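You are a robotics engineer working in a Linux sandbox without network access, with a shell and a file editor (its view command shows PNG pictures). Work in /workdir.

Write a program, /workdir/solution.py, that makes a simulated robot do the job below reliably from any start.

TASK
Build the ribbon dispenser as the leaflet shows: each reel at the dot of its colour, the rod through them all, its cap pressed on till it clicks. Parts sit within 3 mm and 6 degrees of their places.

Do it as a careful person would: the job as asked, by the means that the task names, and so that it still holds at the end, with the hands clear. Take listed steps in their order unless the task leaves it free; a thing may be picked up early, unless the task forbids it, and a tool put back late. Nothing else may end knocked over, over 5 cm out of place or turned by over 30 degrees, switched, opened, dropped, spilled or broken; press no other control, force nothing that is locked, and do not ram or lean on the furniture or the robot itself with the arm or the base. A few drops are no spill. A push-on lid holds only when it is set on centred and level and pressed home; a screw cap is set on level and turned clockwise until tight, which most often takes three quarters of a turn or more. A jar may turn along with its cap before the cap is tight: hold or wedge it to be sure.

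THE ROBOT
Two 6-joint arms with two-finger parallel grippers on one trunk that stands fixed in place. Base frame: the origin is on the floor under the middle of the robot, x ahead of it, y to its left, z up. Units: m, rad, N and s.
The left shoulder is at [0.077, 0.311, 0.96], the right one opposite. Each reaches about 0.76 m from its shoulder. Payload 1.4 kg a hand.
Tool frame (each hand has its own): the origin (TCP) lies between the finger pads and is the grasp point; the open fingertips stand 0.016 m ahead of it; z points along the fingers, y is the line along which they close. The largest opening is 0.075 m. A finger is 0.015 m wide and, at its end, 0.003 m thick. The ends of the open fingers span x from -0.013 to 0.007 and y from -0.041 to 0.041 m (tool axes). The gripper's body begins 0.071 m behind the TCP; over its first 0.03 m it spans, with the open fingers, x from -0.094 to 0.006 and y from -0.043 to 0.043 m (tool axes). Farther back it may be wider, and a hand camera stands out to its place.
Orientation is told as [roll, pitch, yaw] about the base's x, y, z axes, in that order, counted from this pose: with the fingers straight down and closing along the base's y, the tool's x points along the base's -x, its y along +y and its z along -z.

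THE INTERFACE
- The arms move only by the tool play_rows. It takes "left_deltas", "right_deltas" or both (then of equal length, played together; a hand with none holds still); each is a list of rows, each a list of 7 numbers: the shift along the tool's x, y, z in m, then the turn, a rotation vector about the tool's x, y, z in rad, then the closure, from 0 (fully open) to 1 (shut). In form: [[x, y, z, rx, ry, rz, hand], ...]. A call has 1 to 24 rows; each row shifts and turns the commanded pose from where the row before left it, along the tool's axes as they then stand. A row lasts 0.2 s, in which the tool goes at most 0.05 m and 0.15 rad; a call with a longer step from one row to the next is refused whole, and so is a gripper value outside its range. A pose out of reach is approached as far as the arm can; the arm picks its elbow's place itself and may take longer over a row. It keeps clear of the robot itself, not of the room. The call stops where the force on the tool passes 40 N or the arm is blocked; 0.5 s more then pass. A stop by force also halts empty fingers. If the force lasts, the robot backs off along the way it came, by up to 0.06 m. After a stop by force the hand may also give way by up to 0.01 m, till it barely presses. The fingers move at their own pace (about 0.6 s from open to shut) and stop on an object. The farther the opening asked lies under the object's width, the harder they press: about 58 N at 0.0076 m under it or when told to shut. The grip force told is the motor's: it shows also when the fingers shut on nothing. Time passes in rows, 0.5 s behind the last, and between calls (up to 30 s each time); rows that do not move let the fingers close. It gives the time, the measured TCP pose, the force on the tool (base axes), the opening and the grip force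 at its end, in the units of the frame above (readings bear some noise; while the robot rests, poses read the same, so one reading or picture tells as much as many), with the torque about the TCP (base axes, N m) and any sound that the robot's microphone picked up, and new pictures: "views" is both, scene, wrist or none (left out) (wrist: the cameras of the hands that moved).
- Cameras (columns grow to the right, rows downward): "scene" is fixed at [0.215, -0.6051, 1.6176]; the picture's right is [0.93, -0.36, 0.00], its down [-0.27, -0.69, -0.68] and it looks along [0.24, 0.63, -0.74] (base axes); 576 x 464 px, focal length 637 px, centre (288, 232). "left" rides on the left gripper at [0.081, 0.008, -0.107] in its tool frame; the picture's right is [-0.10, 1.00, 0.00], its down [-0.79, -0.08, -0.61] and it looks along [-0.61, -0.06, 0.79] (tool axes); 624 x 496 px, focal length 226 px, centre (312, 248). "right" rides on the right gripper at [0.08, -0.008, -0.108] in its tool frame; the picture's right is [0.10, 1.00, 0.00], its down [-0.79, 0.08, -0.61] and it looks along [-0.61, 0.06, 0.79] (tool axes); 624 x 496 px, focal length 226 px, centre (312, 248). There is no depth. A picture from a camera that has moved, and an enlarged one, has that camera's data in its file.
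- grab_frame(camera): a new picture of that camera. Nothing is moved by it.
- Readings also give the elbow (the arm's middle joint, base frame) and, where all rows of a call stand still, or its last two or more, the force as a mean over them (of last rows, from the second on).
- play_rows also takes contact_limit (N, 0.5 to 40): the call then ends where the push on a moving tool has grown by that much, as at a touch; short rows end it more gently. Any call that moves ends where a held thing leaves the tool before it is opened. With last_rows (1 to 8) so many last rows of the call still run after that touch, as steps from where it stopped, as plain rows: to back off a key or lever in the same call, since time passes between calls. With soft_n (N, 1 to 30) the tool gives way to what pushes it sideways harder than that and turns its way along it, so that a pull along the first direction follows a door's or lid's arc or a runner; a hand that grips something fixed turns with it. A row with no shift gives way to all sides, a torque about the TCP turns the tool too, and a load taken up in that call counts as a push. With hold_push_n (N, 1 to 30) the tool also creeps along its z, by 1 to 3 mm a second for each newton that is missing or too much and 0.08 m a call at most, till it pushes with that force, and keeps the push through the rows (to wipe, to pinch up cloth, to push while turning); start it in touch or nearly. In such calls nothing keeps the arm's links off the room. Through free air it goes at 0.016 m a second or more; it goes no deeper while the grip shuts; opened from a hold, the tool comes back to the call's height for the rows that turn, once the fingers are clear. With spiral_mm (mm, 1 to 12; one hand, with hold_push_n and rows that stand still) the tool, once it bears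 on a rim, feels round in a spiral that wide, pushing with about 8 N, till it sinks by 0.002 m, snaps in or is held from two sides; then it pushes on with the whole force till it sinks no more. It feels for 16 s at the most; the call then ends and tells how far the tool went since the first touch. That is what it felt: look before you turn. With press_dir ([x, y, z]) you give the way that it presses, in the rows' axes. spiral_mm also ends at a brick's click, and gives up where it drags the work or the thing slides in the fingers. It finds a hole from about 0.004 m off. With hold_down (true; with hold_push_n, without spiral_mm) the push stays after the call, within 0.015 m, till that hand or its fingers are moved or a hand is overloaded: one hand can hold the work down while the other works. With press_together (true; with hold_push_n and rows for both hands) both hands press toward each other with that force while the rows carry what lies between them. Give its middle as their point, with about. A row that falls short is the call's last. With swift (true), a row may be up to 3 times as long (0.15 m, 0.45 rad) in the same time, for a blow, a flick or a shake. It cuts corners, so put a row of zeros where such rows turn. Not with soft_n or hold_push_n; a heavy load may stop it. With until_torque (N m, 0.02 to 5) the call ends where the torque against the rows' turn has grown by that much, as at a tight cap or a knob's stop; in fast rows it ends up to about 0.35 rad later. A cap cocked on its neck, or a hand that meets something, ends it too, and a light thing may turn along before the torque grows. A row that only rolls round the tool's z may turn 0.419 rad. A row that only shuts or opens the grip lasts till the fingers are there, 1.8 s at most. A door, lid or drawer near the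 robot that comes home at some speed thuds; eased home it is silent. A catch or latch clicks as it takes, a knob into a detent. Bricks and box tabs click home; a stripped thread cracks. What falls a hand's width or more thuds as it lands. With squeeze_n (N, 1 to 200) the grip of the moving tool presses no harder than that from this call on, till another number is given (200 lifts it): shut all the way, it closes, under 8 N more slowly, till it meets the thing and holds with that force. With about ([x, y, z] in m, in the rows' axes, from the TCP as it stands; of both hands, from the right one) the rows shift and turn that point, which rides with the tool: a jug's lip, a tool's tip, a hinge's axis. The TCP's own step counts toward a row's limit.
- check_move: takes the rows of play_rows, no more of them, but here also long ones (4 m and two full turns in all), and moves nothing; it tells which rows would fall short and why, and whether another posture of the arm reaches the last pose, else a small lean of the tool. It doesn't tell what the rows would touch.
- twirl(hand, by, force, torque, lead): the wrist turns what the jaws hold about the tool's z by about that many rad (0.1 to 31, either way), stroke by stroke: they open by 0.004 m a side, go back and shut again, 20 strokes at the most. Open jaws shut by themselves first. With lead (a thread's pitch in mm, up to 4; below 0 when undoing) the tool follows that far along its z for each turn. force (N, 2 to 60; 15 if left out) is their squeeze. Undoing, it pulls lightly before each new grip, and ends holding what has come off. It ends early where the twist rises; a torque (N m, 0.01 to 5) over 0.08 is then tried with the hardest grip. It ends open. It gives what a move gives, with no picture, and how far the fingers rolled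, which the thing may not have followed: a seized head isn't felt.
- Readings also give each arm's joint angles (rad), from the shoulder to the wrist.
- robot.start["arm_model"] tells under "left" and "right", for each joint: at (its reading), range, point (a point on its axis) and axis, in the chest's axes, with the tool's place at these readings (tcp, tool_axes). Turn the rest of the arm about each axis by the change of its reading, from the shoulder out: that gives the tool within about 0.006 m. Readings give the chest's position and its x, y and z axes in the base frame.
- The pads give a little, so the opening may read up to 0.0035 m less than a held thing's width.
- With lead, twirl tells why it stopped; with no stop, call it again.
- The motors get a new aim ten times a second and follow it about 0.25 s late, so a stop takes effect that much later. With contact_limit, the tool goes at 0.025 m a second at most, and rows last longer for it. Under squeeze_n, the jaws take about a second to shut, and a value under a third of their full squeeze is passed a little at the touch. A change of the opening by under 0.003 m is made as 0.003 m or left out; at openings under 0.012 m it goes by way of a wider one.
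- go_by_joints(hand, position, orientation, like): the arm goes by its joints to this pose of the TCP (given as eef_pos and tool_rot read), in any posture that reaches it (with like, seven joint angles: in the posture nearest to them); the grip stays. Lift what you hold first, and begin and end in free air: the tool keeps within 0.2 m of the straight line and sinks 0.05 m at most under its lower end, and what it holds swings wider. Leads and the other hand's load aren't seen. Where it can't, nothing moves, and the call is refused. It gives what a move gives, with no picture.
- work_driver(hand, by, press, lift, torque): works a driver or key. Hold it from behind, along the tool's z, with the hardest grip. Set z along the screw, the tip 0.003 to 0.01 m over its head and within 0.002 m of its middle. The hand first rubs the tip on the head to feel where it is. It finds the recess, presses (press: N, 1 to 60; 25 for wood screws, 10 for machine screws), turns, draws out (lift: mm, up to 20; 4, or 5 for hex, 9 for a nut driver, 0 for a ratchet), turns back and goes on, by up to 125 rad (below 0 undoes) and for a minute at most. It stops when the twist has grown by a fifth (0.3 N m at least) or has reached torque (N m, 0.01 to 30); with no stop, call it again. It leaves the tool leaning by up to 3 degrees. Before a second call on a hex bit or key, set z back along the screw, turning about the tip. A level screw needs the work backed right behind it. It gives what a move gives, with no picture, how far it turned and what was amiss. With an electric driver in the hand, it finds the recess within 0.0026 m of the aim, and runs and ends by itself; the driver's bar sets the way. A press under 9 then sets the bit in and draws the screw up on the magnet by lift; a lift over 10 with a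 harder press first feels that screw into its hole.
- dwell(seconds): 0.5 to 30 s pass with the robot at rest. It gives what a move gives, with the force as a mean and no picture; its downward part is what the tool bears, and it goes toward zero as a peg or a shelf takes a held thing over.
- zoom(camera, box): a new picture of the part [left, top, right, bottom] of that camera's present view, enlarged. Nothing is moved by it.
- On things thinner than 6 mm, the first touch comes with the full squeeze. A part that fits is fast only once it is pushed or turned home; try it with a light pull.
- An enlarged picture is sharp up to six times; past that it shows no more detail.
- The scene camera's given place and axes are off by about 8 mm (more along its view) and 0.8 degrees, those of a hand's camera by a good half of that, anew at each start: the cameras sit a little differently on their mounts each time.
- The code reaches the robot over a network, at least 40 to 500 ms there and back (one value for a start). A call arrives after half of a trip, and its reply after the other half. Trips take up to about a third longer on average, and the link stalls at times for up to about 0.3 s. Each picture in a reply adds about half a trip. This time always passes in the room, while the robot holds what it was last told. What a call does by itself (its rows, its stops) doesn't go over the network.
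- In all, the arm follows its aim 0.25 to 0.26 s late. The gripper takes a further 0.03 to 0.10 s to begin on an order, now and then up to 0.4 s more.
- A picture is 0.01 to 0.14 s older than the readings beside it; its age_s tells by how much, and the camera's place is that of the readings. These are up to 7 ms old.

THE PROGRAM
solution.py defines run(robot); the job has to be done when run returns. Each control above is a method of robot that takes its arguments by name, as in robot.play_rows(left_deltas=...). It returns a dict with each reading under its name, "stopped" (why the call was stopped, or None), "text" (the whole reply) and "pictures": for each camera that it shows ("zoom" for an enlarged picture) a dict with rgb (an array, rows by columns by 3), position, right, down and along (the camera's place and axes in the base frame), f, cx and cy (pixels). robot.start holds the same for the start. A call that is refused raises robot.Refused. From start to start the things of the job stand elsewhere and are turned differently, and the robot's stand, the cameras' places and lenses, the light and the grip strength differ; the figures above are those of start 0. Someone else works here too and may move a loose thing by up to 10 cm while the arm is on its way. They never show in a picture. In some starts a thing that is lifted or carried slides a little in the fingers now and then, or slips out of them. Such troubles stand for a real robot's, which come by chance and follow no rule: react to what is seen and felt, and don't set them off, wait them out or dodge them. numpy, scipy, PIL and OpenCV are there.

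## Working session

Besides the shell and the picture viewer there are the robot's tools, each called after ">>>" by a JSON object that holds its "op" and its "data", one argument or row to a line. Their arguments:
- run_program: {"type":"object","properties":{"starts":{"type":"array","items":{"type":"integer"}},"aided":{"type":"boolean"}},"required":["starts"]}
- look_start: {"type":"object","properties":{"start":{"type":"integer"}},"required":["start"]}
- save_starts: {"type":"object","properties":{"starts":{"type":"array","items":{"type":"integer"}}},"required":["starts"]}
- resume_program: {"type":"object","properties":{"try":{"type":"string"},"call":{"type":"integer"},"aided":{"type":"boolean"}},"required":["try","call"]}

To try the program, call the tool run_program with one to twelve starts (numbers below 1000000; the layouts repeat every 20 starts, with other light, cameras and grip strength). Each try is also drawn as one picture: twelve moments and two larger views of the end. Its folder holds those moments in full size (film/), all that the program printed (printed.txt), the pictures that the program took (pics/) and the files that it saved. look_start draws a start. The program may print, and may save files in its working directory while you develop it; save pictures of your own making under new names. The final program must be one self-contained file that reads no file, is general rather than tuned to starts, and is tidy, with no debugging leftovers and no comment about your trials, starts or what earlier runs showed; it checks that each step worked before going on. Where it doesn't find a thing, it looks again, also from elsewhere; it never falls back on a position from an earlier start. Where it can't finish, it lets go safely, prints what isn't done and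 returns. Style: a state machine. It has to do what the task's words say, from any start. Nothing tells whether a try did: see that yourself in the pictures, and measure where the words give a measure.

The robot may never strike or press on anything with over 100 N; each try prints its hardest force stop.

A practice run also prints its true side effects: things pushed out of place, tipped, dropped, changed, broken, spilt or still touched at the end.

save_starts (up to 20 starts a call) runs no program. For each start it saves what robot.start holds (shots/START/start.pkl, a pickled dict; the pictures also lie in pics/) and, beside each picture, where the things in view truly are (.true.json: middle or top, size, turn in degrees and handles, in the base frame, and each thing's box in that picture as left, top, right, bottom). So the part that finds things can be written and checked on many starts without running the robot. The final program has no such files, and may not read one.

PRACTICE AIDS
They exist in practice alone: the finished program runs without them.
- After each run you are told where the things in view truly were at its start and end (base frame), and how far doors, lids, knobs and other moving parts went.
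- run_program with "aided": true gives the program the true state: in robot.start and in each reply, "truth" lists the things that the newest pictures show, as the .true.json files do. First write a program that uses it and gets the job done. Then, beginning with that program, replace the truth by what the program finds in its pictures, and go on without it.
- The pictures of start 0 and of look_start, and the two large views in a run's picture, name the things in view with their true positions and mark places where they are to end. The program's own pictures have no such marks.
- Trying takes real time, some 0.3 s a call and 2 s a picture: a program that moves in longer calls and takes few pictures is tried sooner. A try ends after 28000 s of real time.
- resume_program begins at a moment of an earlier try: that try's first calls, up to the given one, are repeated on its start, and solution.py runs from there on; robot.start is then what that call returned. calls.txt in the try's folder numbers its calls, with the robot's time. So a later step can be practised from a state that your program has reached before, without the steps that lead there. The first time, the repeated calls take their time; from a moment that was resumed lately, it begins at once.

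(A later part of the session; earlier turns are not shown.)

```bash
cd /workdir && wc -l src/*.py && cat build.sh
```

```text
   82 src/a_geom.py
   99 src/b_shape.py
  130 src/c_parts.py
  317 src/d_vision.py
  304 src/e_hand.py
  192 src/f_bench.py
  103 src/g_cradle.py
  127 src/h_carry.py
   81 src/i_plates.py
   88 src/j_rod.py
  115 src/k_cap.py
   76 src/y_job.py
 1714 total
#!/bin/bash
# build.sh [experiment file]
cd /workdir; if [ -n "$1" ]; then cat src/[a-y]_*.py devlog.py "$@" > solution.py; else cat src/*.py > solution.py; fi; python3 -c "import ast;ast.parse(open('solution.py').read())"
```

```bash
cd /workdir && cat src/a_geom.py src/b_shape.py src/c_parts.py
```

```text
"""Builds the ribbon dispenser: cradle, end boards, dividers, reels, rod and cap."""

import collections
import functools
import heapq
import itertools

import cv2
import numpy as np
from scipy.linalg import block_diag
from scipy.spatial import ConvexHull
from scipy.spatial.transform import Rotation

X, Y, Z = np.eye(3)

# Kinds of edge: plain; seen only on the outline; too fine and repetitive for a wide search.
SHARP, ROUND, FINE = range(3)


# ---------------------------------------------------------------- poses

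def rotation(vector):
    return cv2.Rodrigues(np.asarray(vector, float))[0]


def rotation_vector(matrix):
    return Rotation.from_matrix(matrix).as_rotvec()


def orthonormal(matrix):
    left, _, right = np.linalg.svd(matrix)
    return left @ right


def pose(position=(0, 0, 0), axes=np.eye(3)):
    result = np.eye(4)
    result[:3, :3], result[:3, 3] = axes, position
    return result


def inverse(frame):
    return pose(-frame[:3, :3].T @ frame[:3, 3], frame[:3, :3].T)


def place(frame, points):
    return np.asarray(points) @ frame[:3, :3].T + frame[:3, 3]


def shifted(frame, shift):
    return pose(frame[:3, 3] + shift, frame[:3, :3])


def nudged(frame, step):
    """The frame shifted by step[:3] and turned about its origin by step[3:], in outer axes."""
    return pose(frame[:3, 3] + step[:3], rotation(step[3:]) @ frame[:3, :3])


def difference(frame, start):
    """The step that nudges start to frame."""
    return np.r_[frame[:3, 3] - start[:3, 3], rotation_vector(frame[:3, :3] @ start[:3, :3].T)]


def between(start, end, share):
    return nudged(start, share * difference(end, start))


def upright(x, y, z, yaw=0.0):
    return pose((x, y, z), rotation(Z * yaw))


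def heading(frame):
    """How far the frame's y axis is turned about the vertical."""
    return np.arctan2(-frame[0, 1], frame[1, 1])


def wrapped(angle):
    return (angle + np.pi) % (2 * np.pi) - np.pi


def unit(vectors):
    return vectors / (np.linalg.norm(vectors, axis=-1, keepdims=True) + 1e-12)


# ---------------------------------------------------------------- shapes

class Shape:
    """Convex solids, which hide what lies behind them, and points along the edges.

    The points inside show the shape's colour; marks are (colour, points) of other colours."""

    def __init__(self, colour, inside=()):
        self.colour, self.inside, self.marks = colour, np.array(inside), []
        self.solids, self.corners = [], []
        self.points, self.tangents = np.zeros((0, 3)), np.zeros((0, 3))
        self.sides = np.zeros((0, 2, 3))
        self.kinds = np.zeros(0, int)

    def bounds(self):
        corners = np.vstack(self.corners)
        return corners.min(0), corners.max(0)

    def edge(self, start, end, sides, spacing=0.003, kind=SHARP):
        """An edge between two faces, given by their normals."""
        start, end = np.asarray(start, float), np.asarray(end, float)
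        count = max(1, round(np.linalg.norm(end - start) / spacing))
        share = (np.arange(count)[:, None] + 0.5) / count
        self.points = np.r_[self.points, start + share * (end - start)]
        self.tangents = np.r_[self.tangents, [unit(end - start)] * count]
        self.sides = np.r_[self.sides, [sides] * count]
        self.kinds = np.r_[self.kinds, [kind] * count]

    def circle(self, centre, normal, radius, count=16):
        """The rim of a dot or a hole on a face."""
        first = unit(np.cross(normal, X if abs(normal[0]) < 0.9 else Y))
        second = np.cross(normal, first)
        for angle in np.arange(count) * 2 * np.pi / count:
            spoke = first * np.cos(angle) + second * np.sin(angle)
            point, along = centre + radius * spoke, np.cross(normal, spoke) * 1e-4
            self.edge(point - along, point + along, (normal, normal))

    def hull(self, corners):
        corners = np.asarray(corners, float)
        self.solids.append(np.unique(ConvexHull(corners).equations.round(7), axis=0))
        self.corners.append(corners)

    def box(self, *spans):
        self.hull(list(itertools.product(*spans)))

    def prism(self, outline, low, high, spacing=0.003, kind=SHARP, solid=True, scales=(1, 1)):
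        """A convex outline in (x, z), given anticlockwise, drawn out along y and scaled at each end."""
        ring = np.array([(x, 0, z) for x, z in outline])
        lower, upper = ring * scales[0] + low * Y, ring * scales[1] + high * Y
        normals = unit(np.cross(upper - lower, np.roll(ring, -1, 0) - ring))
        if solid:
            self.hull(np.r_[lower, upper])
        for k in range(len(ring)):
            self.edge(lower[k - 1], lower[k], (normals[k - 1], -Y), spacing, kind)
            self.edge(upper[k - 1], upper[k], (normals[k - 1], Y), spacing, kind)
            smooth = normals[k - 1] @ normals[k] > 0.8
            self.edge(lower[k], upper[k], (normals[k - 1], normals[k]), spacing,
                      ROUND if smooth else kind)


def lattice(*spans):
    """Points spread evenly over a box, each side given as (low, high, count)."""
    return list(itertools.product(*(np.linspace(*span) for span in spans)))


def round_outline(radius, count=24):
    angles = np.arange(count) * 2 * np.pi / count
    return radius * np.c_[np.cos(angles), np.sin(angles)]


def hidden(points, eye, bodies):
    """Which points lie behind one of the bodies, each a (shape, pose), as seen from the eye."""
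    result = np.zeros(len(points), bool)
    ends = points + unit(eye - points) * 0.0012
    for shape, frame in bodies:
        back = inverse(frame)
        start = place(back, eye)
        rays = place(back, ends) - start
        for planes in shape.solids:
            height = planes[:, :3] @ start + planes[:, 3] + 0.00005
            rate = rays @ planes[:, :3].T
            reach = -height / np.where(np.abs(rate) < 1e-12, 1e-12, rate)
            enter = np.where(rate <= -1e-12, reach, 0).max(1)
            leave = np.where(rate > -1e-12, reach, 1).min(1)
            result |= np.maximum(enter, 0) < np.minimum(leave, 1)
    return result



def gap(points, bodies):
    """The least distance from the points to the boxes round the bodies."""
    result = 1.0
    for shape, frame in bodies:
        low, high = shape.bounds
        local = place(inverse(frame), points)
        result = min(result, np.linalg.norm(local - np.clip(local, low, high), axis=1).min())
    return result

# ---------------------------------------------------------------- the parts of the kit
# Every part has its y axis along the rod and its origin on the rod's line, except the cradle,
# whose origin is under its middle. In the cradle, y points to the red end and -x to the dots.

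TABLE = 0.74
REEL_COLOURS = ("red", "orange", "yellow", "green", "blue", "purple")
CRADLE_HALF_LENGTH, CRADLE_HALF_WIDTH = 0.1215, 0.042
CRADLE_FOOT = 0.002  # the rounded lower edge, which the pictures don't show
WALL_TOP, FLOOR_TOP = 0.028, 0.012
PITCH = 0.0344
BOARD_SLOT = 0.1047
HOLE_HEIGHT = 0.0287
BOARD_HEIGHT, BOARD_THICKNESS = 0.066, 0.009
DIVIDER_HEIGHT, DIVIDER_THICKNESS = 0.054, 0.006
REEL_RADIUS, REEL_WIDTH = 0.0245, 0.024
ROD_HALF_LENGTH, ROD_RADIUS, ROD_REST_HEIGHT = 0.127, 0.004, 0.016
HEAD_LENGTH, HEAD_RADIUS = 0.020, 0.010
CAP_LENGTH, CAP_RADIUS = 0.020, 0.009


def bay(index):
    return (2.5 - index) * PITCH


def cradle_shape():
    shape = Shape("brown", lattice((-0.027, 0.034, 4), (-0.113, 0.113, 12), (0.008, 0.027, 2)))
    length, width, top = CRADLE_HALF_LENGTH, CRADLE_HALF_WIDTH - 0.0001, WALL_TOP - 0.0004
    inner_length, inner_width = length - 0.0117, 0.0295
    shape.prism([(-width, 0.0003), (width, 0.0003), (width, top), (-width, top)],
                -length, length, 0.004, solid=False)
    shape.box((-width, width), (-length, length), (0, FLOOR_TOP))
    for side in (-1, 1):
        shape.box((side * inner_width, side * width), (-length, length), (0, top))
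        shape.box((-width, width), (side * inner_length, side * length), (0, top))
        shape.edge((side * inner_width, -inner_length, top), (side * inner_width, inner_length, top),
                   (Z, -side * X), 0.006, FINE)
        shape.edge((-inner_width, side * inner_length, top), (inner_width, side * inner_length, top),
                   (Z, -side * Y), 0.004, FINE)
    block = [(0.0066, FLOOR_TOP), (0.031, FLOOR_TOP - 0.001), (0.031, top + 0.0003), (0.0224, top + 0.0003)]
    for y, colour in zip(map(bay, range(6)), REEL_COLOURS):
        shape.marks.append((colour, lattice((-0.0385, -0.0335, 3), (y - 0.002, y + 0.002, 2), (WALL_TOP, WALL_TOP, 1))))
        shape.circle(np.array([-0.036, y, WALL_TOP + 0.0004]), Z, 0.005)
        shape.circle(np.array([-0.0425, y, 0.015]), -X, 0.008)
        for outline in (block, [(-x, z) for x, z in block[::-1]]):
            shape.prism(outline, y - 0.0138, y + 0.0138, 0.006, FINE)
    return shape


def plate_shape(colour, height, thickness, hole, corner=0.012):
    half, bottom, top = 0.029, -HOLE_HEIGHT, height - HOLE_HEIGHT
    shape = Shape(colour, lattice((-0.023, 0.023, 4), (0, 0, 1), (bottom + 0.014, top - 0.005, 5)))
    right = [(half - 0.0012, bottom), (half, bottom + 0.0012)]
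    right += [(half - corner + corner * np.cos(a), top - corner + corner * np.sin(a))
              for a in np.linspace(0, np.pi / 2, 5)]
    shape.prism(right + [(-x, z) for x, z in right[::-1]], -thickness / 2, thickness / 2)
    for side in (-1, 1):
        shape.circle(side * Y * thickness / 2, side * Y, hole, 10)
    return shape


def reel_shape(colour):
    shape = Shape(colour, [(x, y, z) for x, z in round_outline(0.018, 10) for y in (-0.008, 0, 0.008)])
    half = REEL_WIDTH / 2
    for side in (-1, 1):
        shape.prism(round_outline(REEL_RADIUS, 32), *sorted((side * half, side * (half - 0.0012))))
        shape.circle(side * Y * half, side * Y, 0.0089)
    shape.prism(round_outline(REEL_RADIUS - 0.002, 32), -half + 0.0012, half - 0.0012, kind=ROUND)
    return shape


def rod_shape():
    """The head is at +y."""
    shape = Shape("brass", lattice((0, 0, 1), (-0.12, 0.105, 30), (0, 0, 1)))
    shape.marks.append(("black", lattice((-0.004, 0.004, 2), (0.114, 0.122, 2), (0, 0, 1))))
    neck, cone = ROD_HALF_LENGTH - HEAD_LENGTH, -ROD_HALF_LENGTH + 0.0053
    shape.prism(round_outline(ROD_RADIUS, 16), cone, neck, 0.004, ROUND)
    shape.prism(round_outline(ROD_RADIUS, 16), -ROD_HALF_LENGTH, cone, 0.0015, ROUND, scales=(0.38, 1))
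    shape.prism(round_outline(HEAD_RADIUS, 20), neck, ROD_HALF_LENGTH - 0.0016, 0.002, ROUND)
    shape.prism(round_outline(HEAD_RADIUS, 20), ROD_HALF_LENGTH - 0.0016, ROD_HALF_LENGTH, 0.002, ROUND,
                scales=(1, 0.84))
    return shape


def cap_shape():
    """The opening is at +y."""
    shape = Shape("black", lattice((-0.005, 0.005, 3), (-0.007, 0.007, 3), (-0.004, 0.004, 2)))
    outline, half = round_outline(CAP_RADIUS, 20), CAP_LENGTH / 2
    shape.prism(outline, 0.002 - half, half - 0.001, 0.001, ROUND)
    shape.prism(outline, -half, 0.002 - half, 0.001, ROUND, scales=(0.78, 1))
    shape.prism(outline, half - 0.001, half, 0.001, ROUND, scales=(1, 0.89))
    return shape


@functools.cache
def gripper_points(opening):
    """Points on the fingers, the gripper's body and the camera, in the tool frame."""
    depths = np.linspace(0.016, -0.066, 18)
    far, thick = (np.interp(-depths, (-0.016, -0.004, 0.011, 0.04, 0.066), values) for values in (
        (-0.005, -0.016, -0.026, -0.047, -0.085), (0.003, 0.005, 0.007, 0.019, 0.030)))
    fingers = [(x, side * (opening / 2 + y), z) for z, back, width in zip(depths, far, thick)
               for x in np.linspace(back, 0.006, 4) for y in (0, width) for side in (-1, 1)]
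    return np.array(fingers + lattice((-0.094, 0.008, 6), (-0.05, 0.05, 6), (-0.071, -0.11, 2))
                    + lattice((-0.08, -0.008, 3), (-0.036, 0.036, 3), (-0.14, -0.22, 3))
                    + lattice((0.06, 0.115, 4), (-0.032, 0.032, 4), (-0.088, -0.145, 3)))


def gripper_shape(opening, margin=0.002):
    """The fingers and the gripper's body in the tool frame, as a blind for the cameras."""
    shape = Shape("black")
    for side in (-1, 1):
        sections = [(0.016 + margin, -0.008, 0.003), (-0.008, -0.022, 0.007),
                    (-0.035, -0.048, 0.019), (-0.066, -0.094, 0.030)]
        for pair in zip(sections, sections[1:]):
            shape.hull([(x, side * (opening / 2 + y), z) for z, far, thick in pair
                        for x in (far - margin, 0.007 + margin) for y in (-margin / 2, thick + margin)])
    shape.box((-0.094, 0.010), (-0.055, 0.055), (-0.062, -0.14))
    return shape


def finger_outline(opening):
    """The edges of the fingers as their own camera sees them."""
    shape = Shape("black")
    for side in (-1, 1):
        line = [(-0.0382, 0, -0.03), (-0.0158, 0, 0.004), (-0.0048, 0, 0.016), (0.0057, 0, 0.016),
                (0.0057, 0.0027, 0.016), (0.006, 0.0072, -0.0111), (0.006, 0.0193, -0.04)]
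        line = [(x, side * (opening / 2 + y), z) for x, y, z in line]
        for start, end in zip(line, line[1:]):
            shape.edge(start, end, (X, X), 0.0015)
    return shape
```

```bash
cd /workdir && cat src/d_vision.py
```

```text
# ---------------------------------------------------------------- pictures

# Hue in degrees, saturation and brightness, each as (low, high), with the table taken as white.
COLOURS = {
    "brown": ((12, 29), (0.30, 1.0), (0.0, 0.68)),
    "tan": ((28, 42), (0.30, 0.85), (0.33, 1.3)),
    "brass": ((32, 52), (0.35, 1.0), (0.15, 1.3)),
    "red": ((-15, 11), (0.35, 1.0), (0.2, 1.5)),
    "orange": ((18, 33), (0.42, 1.0), (0.5, 1.5)),
    "yellow": ((42, 64), (0.35, 1.0), (0.3, 1.5)),
    "green": ((75, 135), (0.25, 1.0), (0.15, 1.5)),
    "blue": ((200, 240), (0.25, 1.0), (0.15, 1.5)),
    "purple": ((255, 310), (0.20, 1.0), (0.15, 1.5)),
    "black": ((-60, 360), (0.0, 0.45), (0.0, 0.33)),
}
HAND_FOCAL = 226.0
DIRECTIONS = 12
OUTLINE_BLUR = 0.4  # px
SURE = 0.6  # the score from which a sighting is believed


def white_point(rgb):
    pixels = rgb.reshape(-1, 3)[::7].astype(np.float32) + 1
    light = pixels.mean(1)
    return np.median(pixels[light >= np.percentile(light, 60)], 0)


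def picture_frame(picture):
    return pose(picture["position"], orthonormal(np.c_[picture["right"], picture["down"], picture["along"]]))


class View:
    """A picture with the best known pose of its camera. Blinds ride with the camera."""

    def __init__(self, picture, frame, white=None, blinds=()):
        self.rgb = picture["rgb"]
        self.frame, self.blinds = frame, list(blinds)
        self.focal = picture["f"]
        self.centre = np.array([picture["cx"], picture["cy"]]) - 0.5
        self.size = np.array(self.rgb.shape[1::-1])
        self.scale = max(1.0, self.focal / HAND_FOCAL) ** 0.6
        self.white = white_point(self.rgb) if white is None else white
        self.image = cv2.GaussianBlur(self.rgb.astype(np.float32), (0, 0), 0.7) / self.white
        self.colour_maps = {}

    def register(self, seen, known):
        """Moves the camera so that a thing that it saw at one pose lies at the known one."""
        correction = known @ inverse(seen)
        self.frame = correction @ self.frame

    def project(self, points):
        local = place(inverse(self.frame), points)
        return self.centre + self.focal * local[..., :2] / np.maximum(local[..., 2:], 1e-3)

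    def rays(self, pixels):
        local = np.c_[(pixels - self.centre) / self.focal, np.ones(len(pixels))]
        return local @ self.frame[:3, :3].T

    def inside(self, pixels, margin=4):
        return ((pixels > margin) & (pixels < self.size - 1 - margin)).all(-1)

    def sees(self, points, bodies=()):
        blinds = [(shape, self.frame @ frame) for shape, frame in self.blinds]
        result = self.inside(self.project(points))
        result[result] = ~hidden(points[result], self.frame[:3, 3], [*bodies, *blinds])
        return result

    def read(self, layer, pixels, *index):
        """The values of a map at the nearest pixels."""
        spots = np.clip(np.rint(pixels), 0, self.size - 1).astype(int)
        return layer[(*index, spots[..., 1], spots[..., 0])]

    def colour(self, name):
        """How well each pixel has this colour, from 0 to 1."""
        if name not in self.colour_maps:
            hsv = cv2.cvtColor(cv2.GaussianBlur(self.image, (0, 0), 0.6) + 0.01, cv2.COLOR_RGB2HSV)
            hsv[..., 0] = (hsv[..., 0] + 30) % 360 - 30
            result = 1.0
            for k, ((low, high), soft) in enumerate(zip(COLOURS[name], (5.0, 0.12, 0.12))):
                outside = np.maximum(low - hsv[..., k], hsv[..., k] - high)
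                result = result * np.clip(1 - outside / soft, 0, 1)
            self.colour_maps[name] = result
        return self.colour_maps[name]

    def edges(self):
        """For each direction, how clear an edge crosses it near each pixel, from 0 to 1."""
        image = np.sqrt(cv2.GaussianBlur(self.image, (0, 0), 0.6 * self.scale))
        across, down = (cv2.Sobel(image, -1, *order) * self.scale / 8 for order in ((1, 0), (0, 1)))
        layers = []
        for angle in np.arange(DIRECTIONS) * np.pi / DIRECTIONS:
            normal = np.linalg.norm(across * np.cos(angle) + down * np.sin(angle), axis=2)
            along = np.linalg.norm(down * np.cos(angle) - across * np.sin(angle), axis=2)
            strength = np.maximum(normal - along, 0).astype(np.float32)
            layers.append(cv2.GaussianBlur(strength / (strength + 0.03), (0, 0), 0.7 * self.scale))
        return np.array(layers)

    def edge_strength(self, pixels, normals):
        turn = np.arctan2(normals[..., 1], normals[..., 0]) / np.pi * DIRECTIONS
        return self.read(self.edges, pixels, np.rint(turn).astype(int) % DIRECTIONS)

    def nearest_edges(self, pixels, normals, radius):
        """How far along each normal the picture has an edge, and how strong it is."""
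        steps = np.arange(-radius - 1.5, radius + 1.51, 0.5)
        profile = 0
        for aside in (-self.scale, 0, self.scale):
            spots = (pixels + aside * normals[:, ::-1] * (1, -1))[:, None] + normals[:, None] * steps[:, None]
            profile = profile + cv2.remap(self.image, spots.astype(np.float32), None, cv2.INTER_CUBIC,
                                          borderMode=cv2.BORDER_REPLICATE) / 3
        slope = np.linalg.norm(profile[:, 2:] - profile[:, :-2], axis=2)
        before, middle, after, steps = slope[:, :-2], slope[:, 1:-1], slope[:, 2:], steps[2:-2]
        merit = np.minimum(middle, 0.2) * np.exp(-(steps / radius) ** 2)
        merit *= (middle >= before) & (middle > after)
        best = np.arange(len(pixels)), merit.argmax(1)
        bend = np.minimum(before[best] - 2 * middle[best] + after[best], -1e-6)
        offsets = steps[best[1]] + np.clip(0.25 * (before[best] - after[best]) / bend, -0.5, 0.5)
        return offsets, middle[best] * (merit[best] > 0)


# ---------------------------------------------------------------- fitting shapes to pictures

def facing(shape, frame, points, view):
    """Which edge points face the camera, and which of these lie on the outline."""
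    towards = unit(view.frame[:3, 3] - points) @ frame[:3, :3]
    front = (shape.sides * towards[..., None, :]).sum(-1)
    outline = (front[..., 0] > 0) != (front[..., 1] > 0)
    return np.where(shape.kinds == ROUND, outline, front.max(-1) > 0.02), outline


def edge_normals(shape, frame, points, view):
    """The pixels of the edge points, and the edges' outward normals in the picture."""
    pixels = view.project(points)
    along = unit(view.project(points + shape.tangents @ frame[:3, :3].T * 1e-4) - pixels)
    normals = along[..., ::-1] * (1, -1)
    outward = view.project(points + shape.sides.sum(1) @ frame[:3, :3].T * 1e-4) - pixels
    return pixels, normals * np.where((normals * outward).sum(-1, keepdims=True) < 0, -1, 1)


def visible_edges(shape, frame, view, others, fine=True):
    """Points, pixels, normals and outline flags of the edges that the view should show."""
    points = place(frame, shape.points)
    shown, outline = facing(shape, frame, points, view)
    shown &= fine | (shape.kinds != FINE)
    shown[shown] = view.sees(points[shown], [(shape, frame), *others])
    pixels, normals = edge_normals(shape, frame, points, view)
    return points[shown], pixels[shown], normals[shown], (outline & (shape.kinds != FINE))[shown]


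def pixel_rates(view, frame, points, normals):
    """How the pixels move along their normals when the frame is nudged."""
    local = place(inverse(view.frame), points)
    slope = np.c_[normals, -(normals * local[:, :2]).sum(1) / local[:, 2]] * view.focal / local[:, 2:]
    slope = slope @ view.frame[:3, :3].T
    return np.c_[slope, np.cross(points - frame[:3, 3], slope)]


def stiffness(frame, spread):
    """The weight of a guess with this spread of shifts and turns along its own axes."""
    axes = np.kron(np.eye(2), frame[:3, :3])
    return axes @ np.diag(np.asarray(spread, float) ** -2) @ axes.T


Sighting = collections.namedtuple("Sighting", "frame score count weight")


def refine(shape, frame, guess, spread, views, others, radii):
    """Pulls the shape's edges onto those of the pictures, within ever smaller radii.

    Blur makes an outline look a little wider or narrower; that is fitted as a seventh unknown."""
    prior = block_diag(stiffness(guess, spread), OUTLINE_BLUR ** -2)
    for radius in radii:
        rows = []
        for view in views:
            points, pixels, normals, outline = visible_edges(shape, frame, view, others, radius < 2.6)
            if len(points):
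                offsets, strengths = view.nearest_edges(pixels, normals, radius * view.scale)
                weights = np.clip(strengths / 0.1, 0, 1) * (strengths > 0.02) * min(0.5, 60 / len(points))
                rates = pixel_rates(view, frame, points, normals)
                rows.append(np.c_[rates / view.scale, outline, offsets / view.scale, weights])
        if not rows:
            return Sighting(frame, 0.0, 0, prior[:6, :6])
        rows = np.vstack(rows)
        rates, offsets, weights = rows[:, :7], rows[:, 7], rows[:, 8]
        step, drift = np.zeros(7), np.r_[difference(frame, guess), 0]
        for _ in range(5):
            trust = weights / (1 + ((offsets - rates @ step) / (0.3 * radius)) ** 2) / (0.3 * radius) ** 2
            weight = rates.T @ (rates * trust[:, None]) + prior
            step = np.linalg.solve(weight, rates.T @ (trust * offsets) - prior @ drift)
        frame = nudged(frame, step[:6])
    hits = (np.abs(offsets - rates @ step) < 0.8) & (weights > 0)
    return Sighting(frame, hits.mean() * colour_share(shape, frame, views, others), len(hits),
                    np.linalg.inv(np.linalg.inv(weight)[:6, :6]))


def colour_share(shape, frame, views, others):
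    """How well the shape shows its colours, where three quarters count as all and a few points tell little."""
    result = 1.0
    for spots in ([(shape.colour, shape.inside)] if len(shape.inside) else [], shape.marks):
        values = [1.0] * 3
        for view, (colour, points) in itertools.product(views, spots):
            points = place(frame, points)
            values += list(view.read(view.colour(colour), view.project(points[view.sees(points, others)])))
        result *= min(1.0, np.mean(values) / 0.75)
    return result


def likely_shifts(shape, frame, view, others, reach, count=3):
    """The poses, within reach (m) across the view, at which the outline matches best."""
    points, pixels, normals, outline = visible_edges(shape, frame, view, others, False)
    if len(points) < 8:
        return []
    every = slice(None, None, max(1, len(points) // 150))
    points, pixels, normals, outline = points[every], pixels[every], normals[every], outline[every]
    span = reach * view.focal / np.median(place(inverse(view.frame), points)[:, 2])
    stride = max(view.scale, span / 30)
    steps = np.arange(-np.ceil(span / stride), np.ceil(span / stride) + 1) * stride
    shifts = np.stack(np.meshgrid(steps, steps), -1)
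    spots = pixels + shifts[:, :, None]
    merit = view.edge_strength(spots, normals).mean(-1)
    if outline.any():
        colour, step = view.colour(shape.colour), normals[outline] * 2 * view.scale
        merit += 0.4 * view.read(colour, spots[:, :, outline] - step).mean(-1)
        merit -= 0.15 * view.read(colour, spots[:, :, outline] + 1.5 * step).mean(-1)
    merit = merit.astype(np.float32)
    peaks = np.argwhere(merit >= cv2.dilate(merit, np.ones((5, 5), np.uint8)))
    peaks = sorted(map(tuple, peaks), key=lambda peak: -merit[peak])[:count]
    return [(points, shifts[peak]) for peak in peaks if merit[peak] > 0.75 * merit.max()]


def locate(shape, guess, spread, views, others=(), reach=0.0):
    """Finds the shape near the guess. The first view is searched as far as reach (m)."""
    starts = [guess]
    for points, shift in likely_shifts(shape, guess, views[0], others, reach) if reach else []:
        rates = np.vstack([pixel_rates(views[0], guess, points, np.tile(axis, (len(points), 1)))
                           for axis in np.eye(2)]) / np.sqrt(len(points))
        wanted = np.repeat(shift, len(points)) / np.sqrt(len(points))
        starts.append(nudged(guess, np.linalg.solve(rates.T @ rates + stiffness(guess, spread) * 4,
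                                                    rates.T @ wanted)))
    tries = [refine(shape, start, guess, spread, views[:1], others, (5, 4, 3, 2.5, 2)) for start in starts]
    best = max(tries, key=lambda sighting: sighting.score * min(1.0, sighting.count / 30))
    return refine(shape, best.frame, guess, spread, views, others, (3, 2, 1.5, 1.5, 1.2))



def table_matches(shape, rests, view, others):
    """Poses on the table at which the shape matches the view, best first.

    Each of the rests is a way for the shape to lie at x = y = 0."""
    colour = view.colour(shape.colour)
    step = max(0.003, np.ptp(shape.inside, axis=0).min() / 4)
    grid = np.mgrid[0.15:0.85:step, -0.55:0.55:step, 0:1].reshape(3, -1).T
    middle = place(rests[0], shape.inside.mean(0))
    grid = grid[view.read(colour, view.project(grid + middle)) > 0.5]
    grid = grid[view.sees(grid + middle, others)]
    tiles = grid[:, 0] // 0.05 * 100 + grid[:, 1] // 0.05
    matches = []
    for tile, rest in itertools.product(np.unique(tiles), rests):
        shifts = grid[tiles == tile]
        pixels = view.project(shifts[:, None] + place(rest, shape.inside))
        cover = (view.read(colour, pixels) * view.inside(pixels)).mean(1)
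        shifts, cover = shifts[cover > 0.5], cover[cover > 0.5]
        if len(shifts):
            frame = shifted(rest, shifts[0])
            points = place(frame, shape.points)
            chosen = np.flatnonzero(facing(shape, frame, points, view)[1] & (shape.kinds != FINE))
            chosen = chosen[::max(1, len(chosen) // 50)]
            normals = edge_normals(shape, frame, points, view)[1][chosen]
            pixels = view.project(points[chosen] + (shifts - shifts[0])[:, None])
            merit = cover + view.edge_strength(pixels, normals).mean(1)
            merit -= view.read(colour, pixels + 3 * view.scale * normals).mean(1)
            matches.append((merit.max(), shifted(rest, shifts[merit.argmax()])))
    return [frame for _, frame in sorted(matches, key=lambda match: -match[0])]


def search(shape, rests, spread, view, others, tries=8):
    """Sightings of things of this shape on the table, the likeliest first."""
    found, tried = [], []
    for guess in table_matches(shape, rests, view, others):
        if len(tried) == tries:
            break
        if view.sees(place(guess, shape.inside), [(shape, frame) for frame in found]).mean() < 0.5 or any(
                np.abs(difference(guess, old) / (0.01, 0.01, 0.01, 0.3, 0.3, 0.3)).max() < 1 for old in tried):
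            continue
        tried.append(guess)
        sighting = locate(shape, guess, spread, [view], others, reach=0.006)
        if sighting.score > SURE and sighting.count > 15:
            found.append(sighting.frame)
            yield sighting


def corroborate(shape, rests, spread, first, views, others):
    """What all the views that show the place make of a sighting. Its count is that of the views that agree."""
    guess = levelled(first.frame, rests)
    sightings = [locate(shape, guess, spread, [view], others, 0.01) for view in views
                 if view.sees(place(guess, shape.inside), others).mean() > 0.7]
    sure = [sighting for sighting in sightings if sighting.score > SURE]
    if not sure:
        return Sighting(guess, 0.0, 0, None)
    frame = nudged(guess, np.median([difference(sighting.frame, guess) for sighting in sure], 0))
    scores = [sighting.score * (np.linalg.norm(difference(sighting.frame, frame) / spread) < 2)
              for sighting in sightings]
    return Sighting(levelled(frame, rests), np.mean(scores), np.sum(np.array(scores) > SURE), None)


def best_apart(shape, candidates, others, least):
    """The best of the corroborated sightings, as bodies that overlap neither each other nor the others."""
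    chosen = []
    for found in sorted(candidates, key=lambda found: -found.score * min(found.count, 3)):
        if found.score > least and found.count > 1 and gap(place(found.frame, shape.inside), others + chosen) > 0.008:
            chosen.append((shape, found.frame))
    return chosen


def levelled(frame, rests):
    """The frame as it would be if it rested exactly on the table."""
    return upright(*frame[:2, 3], rests[0][2, 3], heading(frame))
```

```bash
cd /workdir && cat src/e_hand.py
```

```text
# ---------------------------------------------------------------- the hands

FULL_OPENING = 0.075
CLEAR_HEIGHT = TABLE + 0.125
MOVING_JOINTS = [0, 1, 3, 4, 5, 6]
ELBOW_UP = np.array([0.0, 0.5, 1.5, 0.9, 1.57, 0.0])
DOWN = np.diag([-1.0, 1.0, -1.0])
# How far each joint's command must lead before the joint follows, and the spread of its play.
FRICTION_LEAD = np.array([0.003, 0.015, 0.007, 0.006, 0.005, 0.005])
JOINT_STIFFNESS = np.array([80, 80, 80, 10, 10, 10])  # N m / rad
JOINT_PLAY = np.array([0.002, 0.003, 0.003, 0.004, 0.003, 0.003])
STRAIGHTEST, STEADY_ELBOW = 0.72, 1.0  # a nearly straight arm wobbles after each move


class Setback(Exception):
    """A step did not work out as planned. Lost is a thing that has to be looked for anew."""

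    def __init__(self, message, lost=None):
        super().__init__(message)
        self.lost = lost


def tool_axes(yaw=0.0, pitch=0.0, roll=0.0):
    """Fingers down, tipped away from the hand's camera by pitch, and turned by yaw."""
    return rotation(Z * yaw) @ rotation(-Y * pitch) @ rotation(X * roll) @ DOWN


class Chain:
    """The kinematics of an arm."""

    def __init__(self, model, chest):
        self.zero, self.limits = (np.array(model[key])[MOVING_JOINTS] for key in ("at", "range"))
        self.points = place(chest, model["point"])[MOVING_JOINTS]
        self.axes = unit(np.array(model["axis"]) @ chest[:3, :3].T)[MOVING_JOINTS]
        self.tool = chest @ pose(model["tcp"], orthonormal(np.transpose(model["tool_axes"])))

    def forward(self, joints):
        """The tool's pose, and how each joint nudges it."""
        frame, points, axes = np.eye(4), [], []
        for point, axis, angle in zip(self.points, self.axes, joints - self.zero):
            points.append(place(frame, point))
            axes.append(frame[:3, :3] @ axis)
            turn = rotation(axis * angle)
            frame = frame @ pose(point - turn @ point, turn)
        frame = frame @ self.tool
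        return frame, np.c_[np.cross(axes, frame[:3, 3] - points), axes].T

    def solve(self, target, joints):
        for _ in range(25):
            frame, rates = self.forward(joints)
            error = difference(target, frame)
            if np.abs(error).max() < 1e-6:
                return joints
            step = np.linalg.solve(rates.T @ rates + 1e-6 * np.eye(6), rates.T @ error)
            joints = joints + step * min(1.0, 0.5 / np.abs(step).max())
        return None


class Hand:
    """An arm with its gripper and camera. Poses are true ones, as far as calibration tells."""

    def __init__(self, robot, side):
        start = robot.start
        self.robot, self.side = robot, side
        self.outward = 1 if side == "left" else -1
        self.chain = Chain(start["arm_model"][side],
                           pose(start["chest position"], np.transpose(start["chest axes"])))
        self.base = self.chain.points[0]
        self.forget_calibration()
        self.friction = FRICTION_LEAD
        self.note(start)
        self.command = self.chain.forward(self.joints)[0]
        self.closure = 1 - min(1.0, self.opening / FULL_OPENING)
        picture = start["pictures"][side]
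        self.white = white_point(picture["rgb"])
        self.told_mount = inverse(self.command) @ picture_frame(picture)

    def note(self, reply):
        self.reply = reply
        axes = Rotation.from_euler("xyz", reply[self.side + "_tool_rot"]).as_matrix() @ DOWN
        self.joints = np.array(reply[self.side + "_joint angles"])[MOVING_JOINTS]
        self.note_pose(pose(reply[self.side + "_eef_pos"], axes))
        self.opening = reply[self.side + "_grip_width"]
        self.force = np.array(reply[self.side + "_wrist_force"])

    def note_pose(self, reading):
        joints = self.chain.solve(reading, self.joints)
        if joints is not None:
            self.joints = joints

    # -- calibration

    def forget_calibration(self):
        self.lessons = 0
        self.errors = np.zeros(18)  # of the six joint readings, the arm's stand and the camera's mount
        self.doubt = np.diag([0.05, 0.02, 0.025, 0.06, 0.04, 0.05, 0.025, 0.025, 0.006, 0.01, 0.012, 0.0,
                              0.005, 0.005, 0.005, 0.007, 0.007, 0.007]) ** 2

    @property
    def stand(self):
        """Takes poses from where the arm is told to stand to where it does."""
        return nudged(pose(self.base), self.errors[6:12]) @ pose(-self.base)

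    def tool_at(self, joints):
        frame, rates = self.chain.forward(joints + self.errors[:6])
        return self.stand @ frame, rates

    @property
    def tool(self):
        return self.tool_at(self.joints)[0]

    @property
    def mount(self):
        return nudged(self.told_mount, self.errors[12:])

    def joints_for(self, target):
        """The joint readings that put the tool there, or None where it is out of reach."""
        way = target[:3, 3] - self.base
        bearing = np.arctan2(way[1], way[0])
        guess = ELBOW_UP + self.outward * np.array([-bearing, 0, 0, 0, 0, wrapped(heading(target) - bearing)])
        joints = self.chain.solve(inverse(self.stand) @ target, guess)
        return None if joints is None else joints - self.errors[:6]

    def leeway(self, target):
        """How far (rad) the joints stay from their limits with the tool there."""
        joints = self.joints_for(target)
        if joints is None:
            return -1.0
        low, high = self.chain.limits.T
        return min((joints - low - (0, 0, STRAIGHTEST, 0, 0, 0)).min(), (high - joints - (0, 0, 0, 0.1, 0, 0)).min())

    def rates_at(self, point):
        """How each of the errors nudges a frame that rides with the camera at this point."""
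        tool, arm = self.tool_at(self.joints)
        stand, mount = np.eye(6), np.kron(np.eye(2), tool[:3, :3])
        for rates, origin in ((arm, tool), (stand, pose(self.base)), (mount, tool @ self.mount)):
            rates[:3] += np.cross(rates[3:].T, point - origin[:3, 3]).T
        return np.c_[arm, stand, mount]

    def learn(self, sighting, truth, own=False):
        """Corrects the calibration by a sighting of a thing whose pose is known, unless they disagree.

        Of the hand's own fingers, only the camera's mount can be learnt."""
        rates, error = self.rates_at(sighting.frame[:3, 3]), difference(truth, sighting.frame)
        rates[:, :12] *= not own
        noise = rates[:, :6] * JOINT_PLAY ** 2 @ rates[:, :6].T + 4 * np.linalg.inv(sighting.weight)
        weight = np.linalg.inv(rates @ self.doubt @ rates.T + noise)
        if sighting.score < SURE or error @ weight @ error > 40:
            return False
        gain = self.doubt @ rates.T @ weight
        self.errors = self.errors + gain @ error
        self.doubt = self.doubt - gain @ rates @ self.doubt
        self.lessons += 1
        return True

    def learn_mount(self):
        """Measures where the camera sits, from how it sees the fingers."""
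        view = self.look(place(self.tool, lattice((-0.04, 0.01, 2), (-0.06, 0.06, 2), (-0.04, 0.02, 2))))
        view.blinds = ()
        sighting = locate(finger_outline(self.opening), self.tool, [0.006] * 3 + [0.03] * 3, [view], reach=0.012)
        note("fingers", round(sighting.score, 2), mm(difference(sighting.frame, self.tool)))
        return sighting.score > 0.8 and self.learn(sighting, self.tool, own=True)

    # -- seeing

    def look(self, points=None):
        """A view of this hand's camera, enlarged round the points if any are given."""
        if points is None:
            picture = self.robot.grab_frame(camera=self.side)["pictures"][self.side]
            self.white = white_point(picture["rgb"])
        else:
            picture = self.robot.zoom(camera=self.side, box=self.box_round(points))["pictures"]["zoom"]
        self.note_pose(picture_frame(picture) @ inverse(self.told_mount))
        return View(picture, self.tool @ self.mount, self.white,
                    [(gripper_shape(self.opening), inverse(self.mount))])

    def box_round(self, points):
        whole = self.robot.start["pictures"][self.side]
        size = np.array(whole["rgb"].shape[1::-1])
        local = place(inverse(self.tool @ self.mount), points)
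        pixels = np.clip(size / 2 + whole["f"] * local[:, :2] / np.maximum(local[:, 2:], 0.01), 0, size)
        half = size / 2 * np.clip(((np.ptp(pixels, axis=0) + 16) / size).max(), 0.2, 1.0)
        middle = np.clip((pixels.min(0) + pixels.max(0)) / 2, half, size - half)
        return [float(value) for value in (*(middle - half), *(middle + half))]

    # -- moving

    def rows(self, commands):
        """The rows that lead the command through these poses."""
        result = []
        for command in commands:
            step, self.command = inverse(self.command) @ command, command
            result.append([*map(float, (*step[:3, 3], *rotation_vector(step[:3, :3]), self.closure))])
        return result

    def follow(self, reply):
        self.note(reply)
        if reply["stopped"]:
            self.command = self.chain.forward(self.joints)[0]

    def play(self, commands, **options):
        """Sends the tool through these commanded poses, one a row."""
        for first in range(0, len(commands), 24):
            rows = self.rows(commands[first:first + 24])
            self.follow(self.robot.play_rows(**{self.side + "_deltas": rows}, **options))
            if self.reply["stopped"]:
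                break
        return self.reply["stopped"]

    def rest(self):
        self.note(self.robot.dwell(seconds=0.8))

    def steer(self, goal, pace=0.03, free=True, **options):
        """Takes the joints to these readings, with commands that lead by the joints' friction.

        After a move in free air, what it missed by corrects the leads and the believed command."""
        way = np.tanh((goal - self.joints) / 0.003)
        far = np.abs(goal - self.joints) > 0.015
        lead = self.friction * way
        start, end = (self.chain.forward(joints + lead)[0] for joints in (self.joints, goal))
        stopped = self.play([*line(self.command, start, 0.04), *line(start, end, pace)], **options)
        if self.joints[2] < STEADY_ELBOW:
            self.rest()
        if free and not stopped:
            miss = np.clip(self.joints - goal, -0.02, 0.02)
            self.friction = np.clip(self.friction - 0.2 * miss * way * far, 0.0, 0.03)
            self.command = self.chain.forward(goal + lead + np.where(far, 0.3, 0.6) * miss)[0]
        return stopped

    def move(self, target, pace=0.03, **options):
        goal = self.joints_for(target)
        if goal is None:
            raise Setback(f"the {self.side} hand cannot reach its goal")
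        return self.steer(goal, pace, **options)

    def settle(self, target, tolerance=0.001, point=(0, 0, 0), tries=6):
        """Brings this point of the tool frame within the tolerance (one, or one per axis) of its place."""
        for _ in range(tries):
            error = difference(target @ pose(point), self.tool @ pose(point))
            if np.linalg.norm(error[:3] / tolerance) < 1 and np.linalg.norm(error[3:]) < 0.015:
                return True
            self.move(between(self.tool, target, 0.7), 0.01)
        return False

    def relax(self):
        """Takes the command back to where the arm is, so that it no longer pushes."""
        self.steer(self.joints, free=False)

    def lifted(self, frame, height):
        """The frame raised to this height at least, and drawn in toward the arm's base if need be."""
        raised = shifted(frame, Z * max(0.0, height - frame[2, 3]))
        inward = unit((self.base - frame[:3, 3]) * (1, 1, 0))
        for way in np.arange(0, 0.2, 0.01):
            if self.leeway(shifted(raised, inward * way)) > 0:
                return shifted(raised, inward * way)
        return raised

    def travel(self, target, height=CLEAR_HEIGHT):
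        """Goes up, across above everything on the table, and down to the target."""
        if self.tool[2, 3] < height - 0.012:
            self.move(self.lifted(self.tool, height), 0.02)
        if target[2, 3] < height - 0.012:
            self.move(self.lifted(target, height))
        self.move(target, 0.02 if target[2, 3] < height - 0.012 else 0.03)

    def park(self):
        home = pose((self.base[0] + 0.24, self.base[1] + 0.06 * self.outward, TABLE + 0.2), tool_axes())
        if np.linalg.norm(difference(home, self.tool)) > 0.06:
            self.travel(home)

    def give_way(self, target):
        """Parks, unless there is room for the other hand at its target."""
        if self.outward * (self.tool[1, 3] - target[1, 3]) < 0.25:
            self.park()

    def vantage(self, point, distance, yaw=0.0, pitch=0.0, roll=0.0, slant=0.2):
        """A pose, tipped more if need be, from which the camera sees the point at this slant to the fingers."""
        ahead = self.mount[:3, 3] + distance * unit(np.array([-slant, 0.0, 1.0]))
        for tipped in np.arange(pitch, 1.0, 0.05):
            axes = tool_axes(yaw, tipped, roll)
            if self.leeway(pose(point - axes @ ahead, axes)) > 0.03:
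                return pose(point - axes @ ahead, axes)
        return None

    def set_opening(self, opening, **options):
        self.closure = float(np.clip(1 - opening / FULL_OPENING, 0, 1))
        self.play([self.command], **options)

    def grip(self, width, squeeze=200):
        """Shuts the fingers and tells whether they hold something of this width."""
        self.set_opening(0.0, squeeze_n=squeeze)
        return self.holds(width)

    def holds(self, width):
        return width - 0.0042 < self.opening < width + 0.002


def line(start, end, pace):
    """Poses from start (left out) to end, at most pace (m) apart."""
    step = difference(end, start)
    count = int(np.ceil(max(np.linalg.norm(step[:3]) / pace, np.linalg.norm(step[3:]) / (3 * pace), 1e-6)))
    return [nudged(start, step * k / count) for k in range(1, count + 1)]
```

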